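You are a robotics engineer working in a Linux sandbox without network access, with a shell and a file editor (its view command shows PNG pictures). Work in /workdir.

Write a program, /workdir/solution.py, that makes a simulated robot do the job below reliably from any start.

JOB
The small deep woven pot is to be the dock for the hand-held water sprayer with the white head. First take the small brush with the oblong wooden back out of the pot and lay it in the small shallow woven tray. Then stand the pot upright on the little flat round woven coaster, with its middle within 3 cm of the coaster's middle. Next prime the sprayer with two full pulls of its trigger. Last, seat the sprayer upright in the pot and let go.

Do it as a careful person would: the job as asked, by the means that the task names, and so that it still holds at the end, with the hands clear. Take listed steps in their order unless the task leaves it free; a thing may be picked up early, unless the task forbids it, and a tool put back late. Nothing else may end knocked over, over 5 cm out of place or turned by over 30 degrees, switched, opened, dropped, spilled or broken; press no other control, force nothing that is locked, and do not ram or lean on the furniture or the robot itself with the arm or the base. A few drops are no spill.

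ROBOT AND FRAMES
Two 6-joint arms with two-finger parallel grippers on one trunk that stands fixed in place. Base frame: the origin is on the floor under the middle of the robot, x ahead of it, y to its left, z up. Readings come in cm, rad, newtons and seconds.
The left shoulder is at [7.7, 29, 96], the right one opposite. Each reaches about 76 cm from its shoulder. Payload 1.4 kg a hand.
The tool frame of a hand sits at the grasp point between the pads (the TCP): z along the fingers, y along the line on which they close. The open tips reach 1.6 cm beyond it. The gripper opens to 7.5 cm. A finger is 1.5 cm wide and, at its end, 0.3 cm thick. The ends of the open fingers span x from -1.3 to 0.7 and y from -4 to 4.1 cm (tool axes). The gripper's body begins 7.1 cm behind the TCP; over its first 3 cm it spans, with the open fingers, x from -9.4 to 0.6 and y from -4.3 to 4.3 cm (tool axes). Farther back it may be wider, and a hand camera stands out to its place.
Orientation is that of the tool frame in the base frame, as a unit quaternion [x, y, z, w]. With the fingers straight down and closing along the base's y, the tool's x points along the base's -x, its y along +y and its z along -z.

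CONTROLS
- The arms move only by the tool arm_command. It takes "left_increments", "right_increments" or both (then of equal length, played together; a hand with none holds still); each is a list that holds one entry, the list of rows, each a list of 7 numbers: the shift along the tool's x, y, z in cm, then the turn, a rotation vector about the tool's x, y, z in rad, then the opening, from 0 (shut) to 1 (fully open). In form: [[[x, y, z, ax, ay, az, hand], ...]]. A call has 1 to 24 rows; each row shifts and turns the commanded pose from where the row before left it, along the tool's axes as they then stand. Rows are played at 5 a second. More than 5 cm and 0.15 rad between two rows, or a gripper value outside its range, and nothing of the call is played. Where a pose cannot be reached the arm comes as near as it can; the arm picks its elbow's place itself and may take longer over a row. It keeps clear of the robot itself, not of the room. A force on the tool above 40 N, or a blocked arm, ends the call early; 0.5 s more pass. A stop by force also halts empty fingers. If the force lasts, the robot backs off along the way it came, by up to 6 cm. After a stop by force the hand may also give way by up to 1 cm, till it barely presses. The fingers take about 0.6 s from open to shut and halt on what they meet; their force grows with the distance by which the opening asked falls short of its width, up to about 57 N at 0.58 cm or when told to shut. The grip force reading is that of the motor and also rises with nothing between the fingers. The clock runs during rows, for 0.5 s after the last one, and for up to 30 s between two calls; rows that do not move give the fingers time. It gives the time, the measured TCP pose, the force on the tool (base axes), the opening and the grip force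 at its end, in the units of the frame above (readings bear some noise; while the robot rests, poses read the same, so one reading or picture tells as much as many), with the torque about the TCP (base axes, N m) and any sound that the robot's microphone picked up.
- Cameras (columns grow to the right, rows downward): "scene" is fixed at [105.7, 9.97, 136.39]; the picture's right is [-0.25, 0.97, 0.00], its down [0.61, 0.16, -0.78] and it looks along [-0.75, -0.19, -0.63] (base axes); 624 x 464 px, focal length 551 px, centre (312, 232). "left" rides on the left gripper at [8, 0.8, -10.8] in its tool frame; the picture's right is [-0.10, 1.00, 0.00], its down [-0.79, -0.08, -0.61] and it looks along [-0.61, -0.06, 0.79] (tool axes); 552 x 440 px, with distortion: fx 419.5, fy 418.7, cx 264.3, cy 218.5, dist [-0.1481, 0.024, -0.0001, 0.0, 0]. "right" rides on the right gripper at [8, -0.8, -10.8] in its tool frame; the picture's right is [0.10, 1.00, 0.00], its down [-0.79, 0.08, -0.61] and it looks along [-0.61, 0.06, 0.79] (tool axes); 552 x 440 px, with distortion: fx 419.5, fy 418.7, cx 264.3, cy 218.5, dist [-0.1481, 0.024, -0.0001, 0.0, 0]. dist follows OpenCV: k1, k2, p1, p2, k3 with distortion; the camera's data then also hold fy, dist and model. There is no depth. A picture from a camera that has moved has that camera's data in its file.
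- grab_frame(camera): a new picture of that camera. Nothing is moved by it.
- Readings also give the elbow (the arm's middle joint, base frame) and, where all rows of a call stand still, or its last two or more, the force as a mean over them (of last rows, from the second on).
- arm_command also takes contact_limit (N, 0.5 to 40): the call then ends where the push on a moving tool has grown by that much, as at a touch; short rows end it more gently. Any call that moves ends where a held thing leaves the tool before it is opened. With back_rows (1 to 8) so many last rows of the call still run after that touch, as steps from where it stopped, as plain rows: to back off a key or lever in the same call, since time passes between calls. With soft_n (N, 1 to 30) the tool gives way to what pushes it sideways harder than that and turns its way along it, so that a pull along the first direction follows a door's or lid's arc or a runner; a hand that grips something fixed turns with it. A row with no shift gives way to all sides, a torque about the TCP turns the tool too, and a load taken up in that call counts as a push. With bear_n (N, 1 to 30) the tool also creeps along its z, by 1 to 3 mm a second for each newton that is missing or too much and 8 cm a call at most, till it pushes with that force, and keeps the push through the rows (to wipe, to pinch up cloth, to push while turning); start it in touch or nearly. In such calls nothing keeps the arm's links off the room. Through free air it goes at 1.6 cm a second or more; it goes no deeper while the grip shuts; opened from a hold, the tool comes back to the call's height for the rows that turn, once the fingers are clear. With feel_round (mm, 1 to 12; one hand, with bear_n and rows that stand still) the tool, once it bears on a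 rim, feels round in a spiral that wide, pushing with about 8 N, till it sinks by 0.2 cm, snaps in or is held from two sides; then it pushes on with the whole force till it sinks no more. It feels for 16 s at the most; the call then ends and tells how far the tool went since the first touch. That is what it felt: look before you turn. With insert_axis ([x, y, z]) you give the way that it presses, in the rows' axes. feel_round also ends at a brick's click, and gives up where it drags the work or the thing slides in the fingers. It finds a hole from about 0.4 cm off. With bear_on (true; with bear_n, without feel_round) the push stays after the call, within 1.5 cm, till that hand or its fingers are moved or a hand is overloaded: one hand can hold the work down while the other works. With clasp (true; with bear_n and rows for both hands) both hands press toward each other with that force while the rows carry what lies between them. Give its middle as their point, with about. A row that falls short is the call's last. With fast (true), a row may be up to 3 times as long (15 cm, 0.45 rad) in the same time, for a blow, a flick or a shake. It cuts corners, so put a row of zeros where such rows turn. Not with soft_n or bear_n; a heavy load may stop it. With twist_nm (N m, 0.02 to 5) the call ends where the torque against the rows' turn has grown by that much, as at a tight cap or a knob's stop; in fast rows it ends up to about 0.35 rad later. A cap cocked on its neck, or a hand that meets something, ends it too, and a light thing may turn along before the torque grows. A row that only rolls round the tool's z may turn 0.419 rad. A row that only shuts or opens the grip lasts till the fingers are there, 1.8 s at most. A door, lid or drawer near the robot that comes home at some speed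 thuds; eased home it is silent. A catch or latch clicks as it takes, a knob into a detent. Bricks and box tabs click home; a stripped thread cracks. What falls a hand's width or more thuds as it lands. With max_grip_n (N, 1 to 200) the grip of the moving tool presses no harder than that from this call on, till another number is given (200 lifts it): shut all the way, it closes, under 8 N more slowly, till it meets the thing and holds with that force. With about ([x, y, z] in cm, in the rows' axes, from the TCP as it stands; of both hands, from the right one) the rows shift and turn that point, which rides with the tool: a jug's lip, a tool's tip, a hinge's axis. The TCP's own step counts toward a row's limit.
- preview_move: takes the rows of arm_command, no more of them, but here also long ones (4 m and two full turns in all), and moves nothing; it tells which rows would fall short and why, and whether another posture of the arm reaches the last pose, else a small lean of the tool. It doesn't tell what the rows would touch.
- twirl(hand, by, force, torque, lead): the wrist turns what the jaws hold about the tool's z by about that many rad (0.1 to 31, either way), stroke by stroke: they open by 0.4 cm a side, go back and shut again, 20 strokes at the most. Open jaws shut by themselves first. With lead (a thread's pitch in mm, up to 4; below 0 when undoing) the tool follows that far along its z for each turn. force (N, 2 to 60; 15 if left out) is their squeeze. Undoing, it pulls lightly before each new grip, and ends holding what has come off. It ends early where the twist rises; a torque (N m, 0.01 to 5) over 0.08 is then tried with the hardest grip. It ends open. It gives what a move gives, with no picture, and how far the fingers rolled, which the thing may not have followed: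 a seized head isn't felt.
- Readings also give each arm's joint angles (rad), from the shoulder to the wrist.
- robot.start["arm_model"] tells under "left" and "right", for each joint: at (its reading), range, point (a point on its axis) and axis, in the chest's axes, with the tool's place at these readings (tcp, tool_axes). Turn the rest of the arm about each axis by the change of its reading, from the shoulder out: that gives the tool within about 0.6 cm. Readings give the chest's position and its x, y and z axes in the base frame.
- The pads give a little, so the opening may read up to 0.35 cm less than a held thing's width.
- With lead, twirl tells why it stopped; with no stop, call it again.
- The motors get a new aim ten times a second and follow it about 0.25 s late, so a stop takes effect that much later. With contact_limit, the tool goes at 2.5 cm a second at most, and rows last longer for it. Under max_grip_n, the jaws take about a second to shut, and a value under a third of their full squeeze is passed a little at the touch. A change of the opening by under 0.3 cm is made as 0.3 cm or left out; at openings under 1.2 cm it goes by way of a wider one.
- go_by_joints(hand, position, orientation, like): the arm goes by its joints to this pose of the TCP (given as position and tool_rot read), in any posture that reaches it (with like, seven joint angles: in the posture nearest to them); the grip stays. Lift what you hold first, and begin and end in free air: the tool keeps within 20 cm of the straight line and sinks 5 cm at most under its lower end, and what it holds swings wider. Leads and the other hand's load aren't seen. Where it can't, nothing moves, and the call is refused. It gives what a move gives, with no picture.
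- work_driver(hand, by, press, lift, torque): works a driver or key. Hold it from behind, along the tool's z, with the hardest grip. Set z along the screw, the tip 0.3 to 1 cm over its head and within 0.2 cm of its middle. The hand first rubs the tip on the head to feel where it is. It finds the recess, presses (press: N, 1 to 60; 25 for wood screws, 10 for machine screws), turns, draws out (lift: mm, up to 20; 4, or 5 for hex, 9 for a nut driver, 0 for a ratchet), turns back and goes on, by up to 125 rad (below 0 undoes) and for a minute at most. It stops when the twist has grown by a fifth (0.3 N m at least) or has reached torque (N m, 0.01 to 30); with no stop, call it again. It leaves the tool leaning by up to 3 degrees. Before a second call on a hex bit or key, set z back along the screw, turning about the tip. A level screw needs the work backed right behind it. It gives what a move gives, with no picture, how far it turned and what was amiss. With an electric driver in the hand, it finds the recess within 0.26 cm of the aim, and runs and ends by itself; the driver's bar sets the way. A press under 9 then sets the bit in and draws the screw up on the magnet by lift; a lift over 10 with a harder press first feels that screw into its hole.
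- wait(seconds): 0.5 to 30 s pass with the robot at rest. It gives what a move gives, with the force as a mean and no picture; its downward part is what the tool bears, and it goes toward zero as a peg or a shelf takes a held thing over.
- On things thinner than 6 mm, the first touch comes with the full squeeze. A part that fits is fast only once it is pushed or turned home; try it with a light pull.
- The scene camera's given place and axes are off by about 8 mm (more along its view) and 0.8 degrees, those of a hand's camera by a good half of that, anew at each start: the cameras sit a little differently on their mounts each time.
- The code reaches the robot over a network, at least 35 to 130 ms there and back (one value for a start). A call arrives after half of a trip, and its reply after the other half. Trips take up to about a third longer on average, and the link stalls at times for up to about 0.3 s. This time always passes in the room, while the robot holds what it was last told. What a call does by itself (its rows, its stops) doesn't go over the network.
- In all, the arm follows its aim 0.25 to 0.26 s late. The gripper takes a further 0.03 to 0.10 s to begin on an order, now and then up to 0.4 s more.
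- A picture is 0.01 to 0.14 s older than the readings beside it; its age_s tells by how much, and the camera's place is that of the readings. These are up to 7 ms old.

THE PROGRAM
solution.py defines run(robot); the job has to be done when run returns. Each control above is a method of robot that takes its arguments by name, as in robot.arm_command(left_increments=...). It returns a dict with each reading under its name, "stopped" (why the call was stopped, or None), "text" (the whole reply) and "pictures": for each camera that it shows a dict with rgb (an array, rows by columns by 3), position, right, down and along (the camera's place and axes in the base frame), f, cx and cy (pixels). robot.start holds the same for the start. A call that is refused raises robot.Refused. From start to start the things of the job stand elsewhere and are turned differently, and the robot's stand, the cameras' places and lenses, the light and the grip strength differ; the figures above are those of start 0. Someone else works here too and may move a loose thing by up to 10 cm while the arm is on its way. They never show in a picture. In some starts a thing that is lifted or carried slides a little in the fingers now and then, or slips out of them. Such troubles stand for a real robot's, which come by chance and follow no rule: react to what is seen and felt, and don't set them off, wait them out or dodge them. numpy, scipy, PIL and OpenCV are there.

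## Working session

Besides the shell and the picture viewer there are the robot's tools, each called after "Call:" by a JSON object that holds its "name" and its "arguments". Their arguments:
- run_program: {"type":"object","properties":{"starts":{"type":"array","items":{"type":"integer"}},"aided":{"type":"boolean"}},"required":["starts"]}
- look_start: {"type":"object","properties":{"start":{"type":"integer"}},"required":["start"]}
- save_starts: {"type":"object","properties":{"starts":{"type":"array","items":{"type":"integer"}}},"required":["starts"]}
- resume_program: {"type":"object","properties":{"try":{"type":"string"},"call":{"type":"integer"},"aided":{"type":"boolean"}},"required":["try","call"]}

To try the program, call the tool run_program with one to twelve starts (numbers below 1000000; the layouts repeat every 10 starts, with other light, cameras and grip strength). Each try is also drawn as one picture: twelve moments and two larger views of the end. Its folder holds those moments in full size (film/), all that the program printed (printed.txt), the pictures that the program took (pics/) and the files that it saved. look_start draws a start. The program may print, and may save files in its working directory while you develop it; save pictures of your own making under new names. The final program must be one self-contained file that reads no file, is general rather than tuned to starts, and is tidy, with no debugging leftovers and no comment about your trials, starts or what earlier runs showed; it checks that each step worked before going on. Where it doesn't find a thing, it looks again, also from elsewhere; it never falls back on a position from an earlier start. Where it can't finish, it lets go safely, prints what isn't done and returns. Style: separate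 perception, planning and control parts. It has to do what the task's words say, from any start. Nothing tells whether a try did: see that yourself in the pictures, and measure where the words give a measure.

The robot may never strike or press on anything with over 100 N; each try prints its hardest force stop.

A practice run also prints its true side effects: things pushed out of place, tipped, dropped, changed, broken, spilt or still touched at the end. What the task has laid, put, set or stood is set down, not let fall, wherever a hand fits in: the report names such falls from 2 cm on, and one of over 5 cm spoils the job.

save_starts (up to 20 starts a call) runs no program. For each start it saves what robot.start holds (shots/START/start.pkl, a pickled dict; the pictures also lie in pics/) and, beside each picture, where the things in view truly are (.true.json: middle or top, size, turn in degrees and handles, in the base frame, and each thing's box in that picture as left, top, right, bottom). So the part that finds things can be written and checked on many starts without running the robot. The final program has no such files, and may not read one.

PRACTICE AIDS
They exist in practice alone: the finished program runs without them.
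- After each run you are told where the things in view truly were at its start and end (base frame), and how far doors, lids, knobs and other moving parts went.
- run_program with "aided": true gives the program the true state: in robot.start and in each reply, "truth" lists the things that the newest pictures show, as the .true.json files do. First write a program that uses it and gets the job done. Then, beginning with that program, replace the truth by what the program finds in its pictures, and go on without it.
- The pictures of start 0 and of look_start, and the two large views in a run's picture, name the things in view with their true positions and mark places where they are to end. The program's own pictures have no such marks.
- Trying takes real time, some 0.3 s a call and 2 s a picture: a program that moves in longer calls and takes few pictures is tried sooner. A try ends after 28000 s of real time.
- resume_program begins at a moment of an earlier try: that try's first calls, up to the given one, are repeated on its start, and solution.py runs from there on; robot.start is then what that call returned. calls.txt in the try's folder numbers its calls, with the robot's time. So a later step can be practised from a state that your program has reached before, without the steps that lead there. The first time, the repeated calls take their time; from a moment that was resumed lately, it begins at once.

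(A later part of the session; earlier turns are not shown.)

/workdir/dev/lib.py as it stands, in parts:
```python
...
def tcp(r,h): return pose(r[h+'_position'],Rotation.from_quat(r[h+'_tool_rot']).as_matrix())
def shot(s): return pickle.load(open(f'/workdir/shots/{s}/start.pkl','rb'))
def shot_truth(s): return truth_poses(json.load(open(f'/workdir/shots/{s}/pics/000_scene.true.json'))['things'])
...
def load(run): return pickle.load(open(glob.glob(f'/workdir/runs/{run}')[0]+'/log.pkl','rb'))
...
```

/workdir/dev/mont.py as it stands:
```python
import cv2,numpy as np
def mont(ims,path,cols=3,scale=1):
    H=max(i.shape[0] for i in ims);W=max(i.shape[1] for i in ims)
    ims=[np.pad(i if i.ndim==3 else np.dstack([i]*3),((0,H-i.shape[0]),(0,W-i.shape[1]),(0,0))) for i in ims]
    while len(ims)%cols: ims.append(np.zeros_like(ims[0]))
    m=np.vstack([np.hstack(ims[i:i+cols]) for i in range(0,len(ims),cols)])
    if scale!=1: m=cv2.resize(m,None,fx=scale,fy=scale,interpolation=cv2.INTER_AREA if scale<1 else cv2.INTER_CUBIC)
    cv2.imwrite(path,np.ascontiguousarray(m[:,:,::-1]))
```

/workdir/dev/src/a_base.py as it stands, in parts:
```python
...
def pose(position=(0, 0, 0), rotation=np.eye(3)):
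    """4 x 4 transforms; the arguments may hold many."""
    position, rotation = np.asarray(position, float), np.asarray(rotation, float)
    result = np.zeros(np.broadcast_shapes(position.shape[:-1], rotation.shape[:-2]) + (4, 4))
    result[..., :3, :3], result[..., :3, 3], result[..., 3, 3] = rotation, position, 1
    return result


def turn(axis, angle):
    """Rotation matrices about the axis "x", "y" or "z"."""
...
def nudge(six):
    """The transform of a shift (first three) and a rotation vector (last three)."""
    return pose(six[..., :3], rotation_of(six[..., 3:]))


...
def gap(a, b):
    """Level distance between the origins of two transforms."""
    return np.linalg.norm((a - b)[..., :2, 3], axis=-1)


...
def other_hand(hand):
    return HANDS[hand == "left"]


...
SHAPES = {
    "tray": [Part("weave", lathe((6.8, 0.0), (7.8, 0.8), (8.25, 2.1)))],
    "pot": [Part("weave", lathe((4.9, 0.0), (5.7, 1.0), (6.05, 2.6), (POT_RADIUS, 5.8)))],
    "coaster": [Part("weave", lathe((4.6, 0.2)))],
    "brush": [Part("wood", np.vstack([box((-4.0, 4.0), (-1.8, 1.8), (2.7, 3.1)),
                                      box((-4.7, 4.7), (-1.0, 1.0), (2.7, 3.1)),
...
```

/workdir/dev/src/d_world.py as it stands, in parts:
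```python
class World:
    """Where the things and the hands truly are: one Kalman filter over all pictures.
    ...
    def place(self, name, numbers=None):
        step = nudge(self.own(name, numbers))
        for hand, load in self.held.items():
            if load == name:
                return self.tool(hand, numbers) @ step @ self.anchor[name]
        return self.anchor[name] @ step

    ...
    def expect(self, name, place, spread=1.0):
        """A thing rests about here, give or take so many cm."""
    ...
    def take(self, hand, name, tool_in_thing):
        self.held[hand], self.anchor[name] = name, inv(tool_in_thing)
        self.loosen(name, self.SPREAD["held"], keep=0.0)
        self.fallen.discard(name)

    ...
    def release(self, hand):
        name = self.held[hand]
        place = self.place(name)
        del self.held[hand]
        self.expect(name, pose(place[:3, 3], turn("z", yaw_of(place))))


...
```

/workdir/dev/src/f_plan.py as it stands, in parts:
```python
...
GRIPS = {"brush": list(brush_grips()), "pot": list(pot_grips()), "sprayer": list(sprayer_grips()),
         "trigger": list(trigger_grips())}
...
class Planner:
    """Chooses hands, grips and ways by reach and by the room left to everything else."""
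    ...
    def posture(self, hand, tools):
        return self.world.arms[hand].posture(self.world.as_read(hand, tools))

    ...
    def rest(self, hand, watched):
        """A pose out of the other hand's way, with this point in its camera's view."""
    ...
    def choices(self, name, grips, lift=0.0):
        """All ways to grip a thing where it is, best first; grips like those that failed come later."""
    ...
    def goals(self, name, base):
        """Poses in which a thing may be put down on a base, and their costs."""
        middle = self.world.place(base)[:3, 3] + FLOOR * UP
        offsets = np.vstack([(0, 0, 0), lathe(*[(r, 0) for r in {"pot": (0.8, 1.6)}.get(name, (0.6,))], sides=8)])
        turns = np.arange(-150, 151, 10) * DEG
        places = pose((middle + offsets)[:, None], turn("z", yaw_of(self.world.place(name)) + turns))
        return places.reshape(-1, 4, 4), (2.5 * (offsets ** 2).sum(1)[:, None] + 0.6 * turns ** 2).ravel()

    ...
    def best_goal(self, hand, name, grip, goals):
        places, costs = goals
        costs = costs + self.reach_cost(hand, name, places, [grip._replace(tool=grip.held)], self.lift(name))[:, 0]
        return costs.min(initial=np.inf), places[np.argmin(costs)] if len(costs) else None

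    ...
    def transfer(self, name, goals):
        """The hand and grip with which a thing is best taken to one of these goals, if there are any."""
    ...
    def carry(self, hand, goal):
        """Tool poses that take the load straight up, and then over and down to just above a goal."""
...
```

```bash
cd /workdir/dev; cat t8.py; cat lib.py; ls
```

```text
from lib import *
for s in range(10):
    d=shot(s); T=shot_truth(s); w=World(d); P=Planner(w); o=f'{s}'; t0=time.time()
    for n in SHAPES: w.expect(n,T[n])
    def desc(g,pl): t=pl@g.tool; return f"az{np.arctan2(-t[0,1],t[1,1])/DEG:4.0f} t{np.arccos(-t[2,2])/DEG:3.0f}"
    for n,b in (('brush','tray'),('pot','coaster'),('prime',0),('sprayer','pot')):
        if n=='prime':
            c,h,g=P.choices('sprayer',GRIPS['trigger'])[0]; o+=f' | prime {c:.1f} {h[0]} {desc(g,w.place("sprayer"))}'; continue
        ch=P.transfer(n,P.goals(n,b))
        if ch is None: o+=f' | {n} NONE'; w.expect(n,w.place(b)); continue
        c,h,g=ch; c2,goal=P.best_goal(h,n,g,P.goals(n,b))
        o+=f' | {n[:3]} {c:.1f} {h[0]} {desc(g,w.place(n))} > {desc(g,goal)} off{gap(goal,w.place(b)):.1f}'
        for hh,t in ((h,w.place(n)@g.held),(other_hand(h),P.rest(other_hand(h),P.MIDDLE))): w.read[hh]=t; w.posture[hh]=w.arms[hh].posture(t)[0]
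        w.take(h,n,g.held); w.opening[h]=3
        try: way=np.array(P.carry(h,goal)); z=way[:,2,3]-72-g.held[2,3]; o+=f' z{z[0]:.1f},{z.max():.1f},{z[-1]:.1f}'
        except Setback as e: o+=str(e)
        w.release(h); w.expect(n,goal)
    print(o,f'{time.time()-t0:.1f}s')
t0=time.time(); g=P.parking('sprayer'); print(len(g[0]),time.time()-t0); ch=P.transfer('sprayer',g); print(ch.cost,ch.hand,time.time()-t0)
import glob,pickle,json,sys,os,time
for _f in sorted(glob.glob(os.environ.get('SRC','/workdir/dev/src')+'/*.py')): exec(compile(open(_f).read(),_f,'exec'))
from mont import mont
np.set_printoptions(precision=2,suppress=True,linewidth=200)
NAMES={'small bristle brush':'brush','small woven tray':'tray','woven pot':'pot','woven coaster':'coaster','water sprayer':'sprayer'}
YAW_PERIOD={'brush':np.pi,'sprayer':2*np.pi}
def truth_poses(T):
    o={}
    for t in T:
        if t['name'] in NAMES and 'centre' in t:
            n=NAMES[t['name']]; y=t['yaw']*DEG+(np.pi if n=='sprayer' else 0)
            o[n]=pose([*t['centre'][:2],t['foot_top_z'][0]],turn('z',y)@turn('y',t.get('tilt',0)*DEG))
    return o
def draw(im,pic,parts,place,col=(0,255,0),k=2):
    for p in parts:
        if p.cue:
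            h=cv2.convexHull(np.round(((pic.project(apply(place,p.points))+.5)*k-.5)*16).astype(np.int32))
            cv2.polylines(im,[h],True,col,1,cv2.LINE_AA,4)
def big(pic,k=2): return cv2.resize(pic.rgb.astype(np.uint8),None,fx=k,fy=k,interpolation=cv2.INTER_CUBIC)
def tcp(r,h): return pose(r[h+'_position'],Rotation.from_quat(r[h+'_tool_rot']).as_matrix())
def shot(s): return pickle.load(open(f'/workdir/shots/{s}/start.pkl','rb'))
def shot_truth(s): return truth_poses(json.load(open(f'/workdir/shots/{s}/pics/000_scene.true.json'))['things'])
def unpack(r):
    r=dict(r); r['pictures']={c:{**p,'rgb':cv2.imdecode(p['rgb'],1)} for c,p in r['pictures'].items()}; return r
def load(run): return pickle.load(open(glob.glob(f'/workdir/runs/{run}')[0]+'/log.pkl','rb'))
def err(w,n,T):
    e=(w.place(n)-T[n])[:2,3]; ye=wrapped(yaw_of(w.place(n))-yaw_of(T[n]),YAW_PERIOD.get(n,1e-9))/DEG
    return np.r_[e,ye,(lean_of(w.place(n))-lean_of(T[n]))/DEG]
LAST={}
fit0=Sighting.fit
def _fit2(self,place,cov):
    m=fit0(self,place,cov); LAST.update(match=m,pre=place,place=self.stepped(place,np.linalg.solve(inv(4*cov)+m.matrix,m.vector)) if m else None,sighting=self); return m
Sighting.fit=_fit2
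TR=[]
track0=Eyes.track
def _track(self,pic,n):
    LAST.clear(); r=track0(self,pic,n)
    if LAST: TR.append(dict(LAST,name=n,cam=pic.camera,ok=r,pic=pic))
    return r
Eyes.track=_track
def trtext(t): m=t['match']; return f"{t['name'][:3]}{'' if t['ok'] else ' XX'} {m.count if m else 0}/{m.share if m else 0:.2f}"
arm.py
build.sh
devtail.py
ed.py
ev.py
explib.py
fb.py
fbset.sh
fin.py
fr.py
fr2.py
fs.py
he1.py
he2.py
he3.py
he4.py
hold.py
hz.py
kin.py
ld.py
ld2.py
ld3.py
lib.py
mont.py
pnp.py
pr.py
pv.py
q1.py
rect.py
rp.py
sl.py
solution_023.py
src
src_bak_022
t1.py
t2.py
t3.py
t4.py
t5.py
t6.py
t7.py
t8.py
t9.py
```

```bash
cd /workdir/dev; cat > t10.py <<'E'
"""planner on random layouts"""
from lib import *
rng=np.random.default_rng(int(sys.argv[1])); N=int(sys.argv[2]); bad=0
for s in range(10):
    T=shot_truth(s); d=shot(s)
    if sys.argv[1]=='0': print(s,{n:np.round(T[n][:2,3]-(T['pot'][:2,3] if n!='pot' else 0),1).tolist() for n in ('pot','tray','coaster','sprayer')}, 'sh',min(np.linalg.norm(T['coaster'][:3,3]-(7.7,y,96)) for y in (29,-29)).round(1), np.round(d['chest position'],1))
for k in range(N):
    d=shot(int(rng.integers(0,10))); w=World(d); P=Planner(w)
    while True:
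        p=np.array([rng.uniform(36,57),rng.uniform(-18,20),72]); c=p+(rng.uniform(16,26),rng.uniform(-7,7),0); t=p+(rng.uniform(-9,7),rng.uniform(-33,-16),0)
        if min(np.linalg.norm(c-(7.7,y,96)) for y in (29,-29))<77 and t[0]>33 and t[1]>-40 and np.linalg.norm(c-p-(13,16,0))>12: break
    T={'tray':pose(t),'pot':pose(p),'coaster':pose(c),'brush':pose(p,turn('z',-np.pi/2)),'sprayer':pose(p+(13,16,0),turn('z',np.pi/2))}
    for n in SHAPES: w.expect(n,T[n])
    o=f'pot {p[:2].round()} tray {t[:2].round()} co {c[:2].round()}'; worst=0
    for n,b in (('brush','tray'),('pot','coaster'),('prime',0),('sprayer','pot')):
        if n=='prime':
            ch=P.choices('sprayer',GRIPS['trigger'])
            o+=f' | prime {ch[0].cost:.1f} {ch[0].hand[0]}' if ch else ' | prime NONE'; worst=max(worst,ch[0].cost if ch else 99); continue
        ch=P.transfer(n,P.goals(n,b))
        if ch is None: o+=f' | {n} NONE'; w.expect(n,w.place(b)); worst=99; continue
        cc,h,g=ch; c2,goal=P.best_goal(h,n,g,P.goals(n,b)); worst=max(worst,cc)
        o+=f' | {n[:3]} {cc:.1f} {h[0]} off{gap(goal,w.place(b)):.1f}'
        for hh,tt in ((h,w.place(n)@g.held),(other_hand(h),P.rest(other_hand(h),P.MIDDLE))): w.read[hh]=tt; w.posture[hh]=w.arms[hh].posture(tt)[0]
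        w.take(h,n,g.held); w.opening[h]=3
        try: P.carry(h,goal)
        except Setback as e: o+=str(e); worst=99
        w.release(h); w.expect(n,goal)
    if worst>20: print(o); bad+=worst==99
print('infeasible',bad,'of',N)
E
(python t10.py 0 100 > /tmp/a0.txt 2>&1 &  python t10.py 1 100 > /tmp/a1.txt 2>&1; wait); tail -40 /tmp/a0.txt; tail -30 /tmp/a1.txt
```

```text
0 {'pot': [39.2, -4.0], 'tray': [-1.5, -19.3], 'coaster': [24.5, 0.4], 'sprayer': [13.0, 16.0]} sh 66.0 [ 0.  0. 96.]
1 {'pot': [38.1, 1.0], 'tray': [-0.1, -26.3], 'coaster': [23.6, 0.9], 'sprayer': [13.0, 16.0]} sh 65.0 [-0. -0. 96.]
2 {'pot': [47.0, -11.8], 'tray': [-2.0, -20.6], 'coaster': [20.9, -1.4], 'sprayer': [13.0, 16.0]} sh 66.7 [-0. -0. 96.]
3 {'pot': [48.0, -9.0], 'tray': [2.3, -20.3], 'coaster': [21.9, 3.1], 'sprayer': [13.0, 16.0]} sh 70.6 [ 0. -0. 96.]
4 {'pot': [47.0, -10.2], 'tray': [-7.5, -16.9], 'coaster': [24.1, -5.7], 'sprayer': [13.0, 16.0]} sh 69.0 [-0. -0. 96.]
5 {'pot': [47.0, 16.5], 'tray': [-3.7, -30.2], 'coaster': [21.6, -3.1], 'sprayer': [13.0, 16.0]} sh 67.3 [ 0.  0. 96.]
6 {'pot': [54.6, -9.0], 'tray': [4.7, -21.2], 'coaster': [19.5, 3.8], 'sprayer': [13.0, 16.0]} sh 74.5 [ 0. -0. 96.]
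7 {'pot': [52.0, -3.9], 'tray': [-7.7, -19.6], 'coaster': [20.4, 4.1], 'sprayer': [13.0, 16.0]} sh 74.8 [-0. -0. 96.]
8 {'pot': [47.0, 1.9], 'tray': [-3.4, -24.6], 'coaster': [19.3, 0.3], 'sprayer': [13.0, 16.0]} sh 68.8 [-0. -0. 96.]
9 {'pot': [47.0, -0.6], 'tray': [-0.1, -31.3], 'coaster': [17.7, -0.8], 'sprayer': [13.0, 16.0]} sh 67.7 [ 0. -0. 96.]
pot [51.  3.] tray [ 42. -16.] co [77.  7.] | bru 1.8 l off0.0 | pot 29.6 l off1.6 | prime 0.3 l | spr 5.0 l off0.0
pot [53. -2.] tray [ 50. -34.] co [78. -9.] | bru 3.6 r off0.0 | pot NONE | prime 0.3 l | spr 2.7 r off0.0
pot [54. 15.] tray [ 61. -12.] co [75. 13.] | bru 23.5 l off0.6 | pot 12.6 l off0.8 | prime 0.3 l | spr 3.2 l off0.0
pot [54.  6.] tray [ 56. -21.] co [75.  1.] | bru 12.5 r off0.0 | pot NONE | prime 0.3 l | spr 5.0 l off0.0
pot [54. 11.] tray [ 58. -19.] co [76. 17.] | bru 19.1 r off0.0there is no free way for the brush | pot 15.1 l off0.8 | prime 0.3 l | spr 3.6 l off0.0
pot [56.  8.] tray [ 55. -17.] co [78. 12.] | bru 18.1 l off0.6 | pot 23.2 l off1.6 | prime 0.3 l | spr 3.8 l off0.0
pot [55. -1.] tray [ 50. -23.] co [75. -4.] | bru 6.2 r off0.0 | pot 20.2 r off1.6 | prime 0.3 l | spr 6.6 l off0.6
pot [54. -8.] tray [ 55. -25.] co [77. -7.] | bru 2.4 r off0.0 | pot NONE | prime 0.1 l | spr 1.9 r off0.0
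infeasible 4 of 100
pot [52. -7.] tray [ 58. -28.] co [73. -1.] | bru 1.6 r off0.0 | pot 22.4 r off1.6 | prime 0.3 r | spr 1.8 r off0.0
pot [52.  5.] tray [ 51. -27.] co [77.  7.] | bru 5.2 r off0.0 | pot NONE | prime 0.3 l | spr 5.1 l off0.0
pot [ 57. -10.] tray [ 57. -39.] co [ 77. -12.] | bru 4.8 r off0.0 | pot 20.4 r off1.6 | prime 0.2 l | spr 2.4 r off0.0
pot [50.  3.] tray [ 42. -23.] co [74. -1.] | bru 2.0 r off0.0 | pot 22.0 r off1.6 | prime 0.3 l | spr 2.7 r off0.0
pot [55. 15.] tray [ 61. -16.] co [73. 10.] | brush NONE | pot 12.4 l off0.8 | prime 0.3 l | spr 3.4 l off0.0
pot [ 55. -10.] tray [ 60. -28.] co [76. -6.] | bru 2.6 r off0.0 | pot NONE | prime 0.2 l | spr 1.9 r off0.0
pot [53. 11.] tray [ 60. -15.] co [72.  9.] | bru 19.7 r off0.0there is no free way for the brush | pot 9.6 l off0.0 | prime 0.3 l | spr 3.7 l off0.0
pot [49. -2.] tray [ 55. -27.] co [74.  3.] | bru 1.4 r off0.0 | pot 23.5 l off1.6 | prime 0.3 l | spr 1.1 r off0.0
pot [ 55. -16.] tray [ 59. -38.] co [ 80. -20.] | bru 2.7 r off0.0 | pot 23.2 r off1.6 | prime 0.2 l | spr 1.6 r off0.0
pot [ 52. -14.] tray [ 44. -33.] co [ 78. -11.] | bru 1.8 r off0.0 | pot 23.2 r off1.6 | prime 0.2 l | spr 1.2 r off0.0
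infeasible 4 of 100
```

```bash
cd /workdir/dev; cat sl.py; ls ../runs | cut -c1-3 | uniq -c | tr '\n' ' '; python sl.py 009 010 011 012 013 014 015 016 020 021 022 2>&1 | cut -c1-220 | tail -70
```

```text
"""all real slips in logged runs: sl.py GLOB..."""
from lib import *
for g in sys.argv[1:]:
  for d in sorted(glob.glob(f'/workdir/runs/{g}*')):
    if not os.path.exists(d+'/log.pkl'): continue
    L=pickle.load(open(d+'/log.pkl','rb')); out=[]; st={h:None for h in HANDS}; 
    inj=[int(l.split('call')[1].split()[0]) for l in open(d+'/printed.txt') if 'made' in l]
    T={}
    for i,(n,k,r) in enumerate(L):
        if 'left_position' not in r: continue
        prev=dict(T)
        for t in r.get('truth') or []:
            if t['name'] in NAMES and 'centre' in t: T[NAMES[t['name']]]=t
        if n!='arm_command': continue
        h='left' if 'left_increments' in k else 'right'; rows=np.array(k[h+'_increments'][0]); o=r[h+'_opening']; f=r[h+'_finger_force']
        if rows[-1,6]>0: st[h]=None; continue
        if st[h] is None:
            nm='pot' if o<1.9 else 'trig' if o>4.3 else 'sprayer' if r[h+'_position'][2]>84.5 else 'brush'
            st[h]=[nm,r['clock'],r[h+'_position'][2],o,False]; continue
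        nm,t0,z0,o0,done=st[h]
        if nm!='trig' and not done and (f<10 or abs(o-o0)>.35 or 'left the tool' in (r['stopped'] or '')):
            st[h][4]=True; t=T.get(nm,{}); p=prev.get(nm,{})
            out.append(f"{i} {nm}{' INJ'*(i in inj)} dt {r['clock']-t0:.1f} dz {r[h+'_position'][2]-z0:.1f} o {o0:.1f}>{o:.1f} f{f:.0f} foot {p.get('foot_top_z',[0])[0]}>{t.get('foot_top_z',[0])[0]} tilt {t.get('tilt')} {'LEFT' if 'left the tool' in (r['stopped'] or '') else ''}")
    print(os.path.basename(d),' | '.join(out))
      1 002       4 003       1 006      10 007       4 008       4 009       8 010      12 011      10 012       3 013      10 014       1 015      12 016      10 017      10 018       1 019      12 020      12 021      12 022      10 023 012_start133 
012_start134 
012_start135 15 brush dt 1.3 dz 2.5 o 3.5>3.6 f0 foot 72.4>72.3 tilt 10  | 152 sprayer dt 1.5 dz 2.6 o 3.6>3.7 f0 foot 72.0>71.8 tilt 15 
012_start136 
012_start137 
012_start138 
012_start139 
012_start140 
013_start135 17 brush INJ dt 5.3 dz 8.6 o 3.5>0.0 f39 foot 80.4>72.4 tilt 90  | 124 sprayer dt 1.9 dz 3.9 o 3.7>2.2 f16 foot 71.9>72.0 tilt 0 LEFT
013_start136 
013_start140 
014_start141 16 brush dt 3.0 dz 8.2 o 3.5>0.0 f41 foot 74.5>72.4 tilt 0 LEFT | 143 sprayer INJ dt 8.9 dz 12.4 o 3.6>1.9 f0 foot 80.8>72.0 tilt 0  | 164 sprayer dt 4.1 dz 11.7 o 3.6>0.9 f0 foot 74.0>72.0 tilt 0 LEFT
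014_start142 
014_start143 
014_start144 19 brush dt 7.8 dz 6.1 o 3.5>0.0 f39 foot 80.6>72.1 tilt 81 LEFT | 199 sprayer INJ dt 2.0 dz 3.6 o 3.6>2.2 f22 foot 72.0>72.0 tilt 0 
014_start145 105 sprayer INJ dt 2.6 dz 3.2 o 3.6>2.1 f22 foot 72.0>72.0 tilt 0 
014_start146 
014_start147 110 sprayer INJ dt 6.9 dz 13.1 o 3.6>2.5 f0 foot 79.9>72.0 tilt 0 
014_start148 109 sprayer INJ dt 3.6 dz 12.0 o 3.6>2.5 f0 foot 73.7>72.0 tilt 1  | 130 sprayer dt 3.6 dz 9.8 o 3.6>1.2 f0 foot 74.1>72.0 tilt 0 LEFT
014_start149 
014_start150 
015_start142 106 sprayer dt 1.8 dz 2.6 o 3.6>3.8 f0 foot 72.0>72.0 tilt 0 
016_start151 
016_start152 14 brush dt 1.5 dz 2.2 o 3.5>3.6 f1 foot 72.4>72.8 tilt 3 
016_start153 
016_start154 
016_start155 
016_start156 
016_start157 107 sprayer dt 2.0 dz 3.2 o 3.6>3.2 f0 foot 72.0>71.9 tilt 5  | 132 sprayer dt 4.1 dz 11.3 o 3.6>1.6 f0 foot 74.1>72.0 tilt 0 LEFT
016_start158 
016_start159 
016_start160 
016_start161 15 brush dt 1.4 dz 2.0 o 3.5>3.6 f0 foot 72.4>74.1 tilt 1 
016_start162 
020_start183 
020_start184 105 sprayer dt 2.0 dz 4.5 o 3.6>2.3 f4 foot 72.0>72.0 tilt 0 LEFT
020_start185 
020_start186 
020_start187 
020_start188 16 brush dt 2.8 dz 7.7 o 3.5>0.0 f44 foot 74.5>72.4 tilt 0 LEFT
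020_start189 
020_start190 
020_start191 
020_start192 
020_start193 110 sprayer dt 3.5 dz 9.7 o 3.6>1.3 f0 foot 73.4>72.0 tilt 0 LEFT
020_start194 103 sprayer dt 2.5 dz 3.6 o 3.6>2.2 f19 foot 72.0>72.0 tilt 2 LEFT
021_start186 
021_start195 
021_start196 111 sprayer dt 2.0 dz 2.2 o 3.6>3.7 f0 foot 72.0>71.9 tilt 4 
021_start197 
021_start198 
021_start199 
021_start200 
021_start201 
021_start202 
021_start203 
021_start206 
021_start207 
022_start204 
022_start205 
022_start208 
022_start209 106 sprayer dt 3.0 dz 3.0 o 3.6>3.1 f25 foot 72.0>71.9 tilt 8 LEFT
022_start210 
022_start211 
022_start212 
022_start213 
022_start216 
022_start217 
022_start226 
022_start227 
```

```bash
cd /workdir/dev; python hz.py 016_start157 2>&1 | tail -8; python - <<'E' 2>&1 | tail -60
from lib import *
for run,lo,hi in (('022_start213',107,127),('022_start216',105,125)):
    L=load(run); print(run)
    prev=None
    for i in range(lo-1,hi):
        n,k,r=L[i]
        if n!='arm_command': continue
        h='left' if 'left_increments' in k else 'right'
        if prev is not None and prev[0]==h:
            rows=np.array(k[h+'_increments'][0]); p=prev[1]
            for row in rows: p=p@nudge(row[:6])
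            now=tcp(r,h)
            print(i,h[0],len(rows),'rows: asked',np.round((p-prev[1])[:3,3],1),'got',np.round((now-prev[1])[:3,3],1),'at',np.round(now[:3,3],1),'F',r[h+'_ft_force'],'T',r[h+'_torque'],'dt',round(r['clock']-prev[2],1),(r['stopped'] or '')[:60])
        prev=(h,tcp(r,h),r['clock'])
E
```

```text
016_start157 176 calls 
   59 pot in hand [ 0.8  0.1 -0. ] tilt 5->4 o0.53 foot 72.4 
   113 sprayer moved [-1.2 -1.5 -0.3] since 112 tilt 9->3 yaw -97.0->-96.0 hand 10 
   114 sprayer moved [-1.7 -2.   0. ] since 113 tilt 3->3 yaw -96.0->-95.0 hand 10 
   115 sprayer moved [-1.8 -2.3  0. ] since 114 tilt 3->3 yaw -95.0->-96.0 hand 10 
   116 stopped in row 4 (right hand): the arm was blocked (hand on something  
   132 stopped in row 5 (right hand): the held thing left the tool; the comma 
   132 sprayer (was held) moved [-0.9 -0.1 -2.1] since 131 tilt 0->0 yaw -89.0->-101.0 hand 19
022_start213
107 r 2 rows: asked [-0.  0.  0.] got [ 0.   0.  -0.2] at [59.2  8.6 89.2] F [-4.1, -1.3, 2.2] T [-0.01, 0.09, 0.03] dt 2.2 
108 r 6 rows: asked [0.2 0.1 6.4] got [-0.  -0.   2.5] at [59.2  8.5 91.7] F [8.1, 2.6, -5.4] T [0.03, -0.04, 0.01] dt 1.8 
109 r 4 rows: asked [0.1 0.1 6. ] got [-0.2 -0.   5. ] at [58.9  8.5 96.7] F [0.2, -0.6, -5.9] T [0.04, -0.09, -0.07] dt 1.4 
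110 r 5 rows: asked [ 2.5 -3.7  1.1] got [ 2.3 -3.2  1.3] at [61.2  5.3 98. ] F [9.3, 4.1, -5.2] T [-0.02, 0.03, 0.02] dt 1.8 
111 r 5 rows: asked [ 2.7 -4.1  0.2] got [ 2.6 -4.   0.4] at [63.8  1.3 98.4] F [11.3, 4.6, -6.0] T [-0.03, 0.05, 0.02] dt 1.6 
112 r 5 rows: asked [ 2.9 -4.2 -0. ] got [ 2.5 -4.3 -2.3] at [66.3 -3.  96.1] F [1.2, -0.1, -1.0] T [0.02, -0.08, -0.01] dt 2.1 stopped in row 5 (right hand): the arm was blocked; the comm
116 r 6 rows: asked [ 0.6 -0.6  2.9] got [ 0.5 -1.   0.3] at [66.8 -4.  96.4] F [10.2, 2.3, -7.3] T [-0.01, 0.0, 0.05] dt 4.8 
117 r 6 rows: asked [ 1.4 -0.9  2. ] got [ 1.  -1.1 -0.9] at [67.9 -5.1 95.5] F [-0.3, -0.1, -1.3] T [0.04, -0.02, 0.02] dt 2.3 stopped in row 6 (right hand): the arm was blocked; the comm
121 r 3 rows: asked [ 0.5 -0.   3.5] got [ 0.2 -0.3 -0.8] at [68.  -5.4 94.6] F [-0.3, -0.4, -0.9] T [0.02, -0.05, -0.01] dt 5.1 stopped in row 3 (right hand): the arm was blocked; the comm
122 r 4 rows: asked [0.5 0.1 5.1] got [-0.2 -0.  -0.7] at [67.9 -5.5 94. ] F [0.9, -0.6, -1.4] T [0.0, -0.03, 0.02] dt 1.9 stopped in row 4 (right hand): the arm was blocked; the comm
123 r 4 rows: asked [0.6 0.4 5.8] got [0.3 0.2 2.4] at [68.2 -5.3 96.4] F [7.6, 2.9, -6.1] T [-0.09, 0.14, -0.04] dt 1.4 
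124 r 7 rows: asked [ 0.1 -0.2 -6.8] got [ 0.9  0.1 -4.8] at [69.1 -5.2 91.6] F [-9.9, -2.7, 2.1] T [-0.05, 0.12, -0.02] dt 2.0 
125 r 3 rows: asked [-0.9  0.  -1.3] got [-0.4  0.1 -0.7] at [68.6 -5.  90.9] F [2.4, 0.7, -1.7] T [-0.02, 0.12, 0.02] dt 1.2 
126 r 2 rows: asked [ 0.3  0.1 -0. ] got [ 0.1  0.1 -0. ] at [68.7 -5.  90.9] F [-7.8, -2.7, 0.8] T [-0.01, 0.09, -0.01] dt 1.0 
022_start216
108 r 2 rows: asked [1.1 2.1 0. ] got [1.2 2.1 0. ] at [64.9  5.4 88.1] F [-8.7, -3.9, 3.0] T [0.0, -0.06, 0.02] dt 2.6 
110 r 4 rows: asked [ 1.3  2.7 -0.1] got [ 1.4  2.8 -0.1] at [66.3  8.2 88. ] F [-8.7, -3.8, 2.6] T [0.02, -0.08, 0.05] dt 2.8 
111 r 2 rows: asked [0. 0. 0.] got [ 0.   0.1 -0.1] at [66.4  8.2 87.8] F [-5.5, -2.8, 1.0] T [-0.07, 0.03, 0.05] dt 2.2 
112 r 7 rows: asked [0.3 0.1 7.6] got [ 0.  -0.1  2.2] at [66.4  8.2 90.1] F [8.2, 3.0, -6.8] T [0.04, -0.09, 0.03] dt 2.0 
113 r 4 rows: asked [0.3 0.3 6.3] got [-0.2 -0.   5.5] at [66.2  8.2 95.6] F [0.3, 0.4, -5.9] T [0.01, -0.1, 0.0] dt 1.4 
114 r 5 rows: asked [ 2.1 -4.1  0.8] got [ 2.  -3.7  1. ] at [68.1  4.5 96.6] F [7.2, 3.1, -4.1] T [-0.05, 0.05, 0.04] dt 1.6 
115 r 5 rows: asked [ 2.1 -4.2  0.2] got [ 2.1 -4.1  0.2] at [70.2  0.4 96.8] F [14.5, 4.9, -7.7] T [0.05, -0.01, 0.04] dt 1.7 
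116 r 5 rows: asked [ 2.3 -4.5 -0.3] got [ 2.2 -4.7 -0.2] at [72.4 -4.3 96.6] F [2.4, 1.0, -4.3] T [0.02, -0.02, 0.04] dt 1.6 
117 r 2 rows: asked [ 1.  -1.5 -1.6] got [ 0.9 -1.5  0.5] at [73.4 -5.7 97.1] F [-7.5, -2.7, -2.0] T [0.02, -0.07, 0.01] dt 1.0 
121 r 9 rows: asked [-0.5 -0.1 -7.3] got [-0.  -0.  -8.1] at [73.3 -5.8 89. ] F [-8.3, -2.7, 0.3] T [-0.01, 0.18, 0.03] dt 5.3 
122 r 1 rows: asked [ 0.1 -0.2 -0.2] got [ 0.2 -0.1  0. ] at [73.5 -5.8 89. ] F [-13.4, -3.4, 2.3] T [0.01, 0.2, -0.04] dt 0.8 
123 r 2 rows: asked [-0.1 -0.  -0.7] got [0.2 0.  0. ] at [73.6 -5.8 89.1] F [-1.7, 0.0, -1.6] T [0.01, 0.17, -0.02] dt 1.0 
124 r 4 rows: asked [-0.8 -0.1 -3. ] got [-0.   0.1 -0.1] at [73.6 -5.7 88.9] F [2.7, 0.5, -1.7] T [0.03, -0.08, 0.04] dt 1.4 
```

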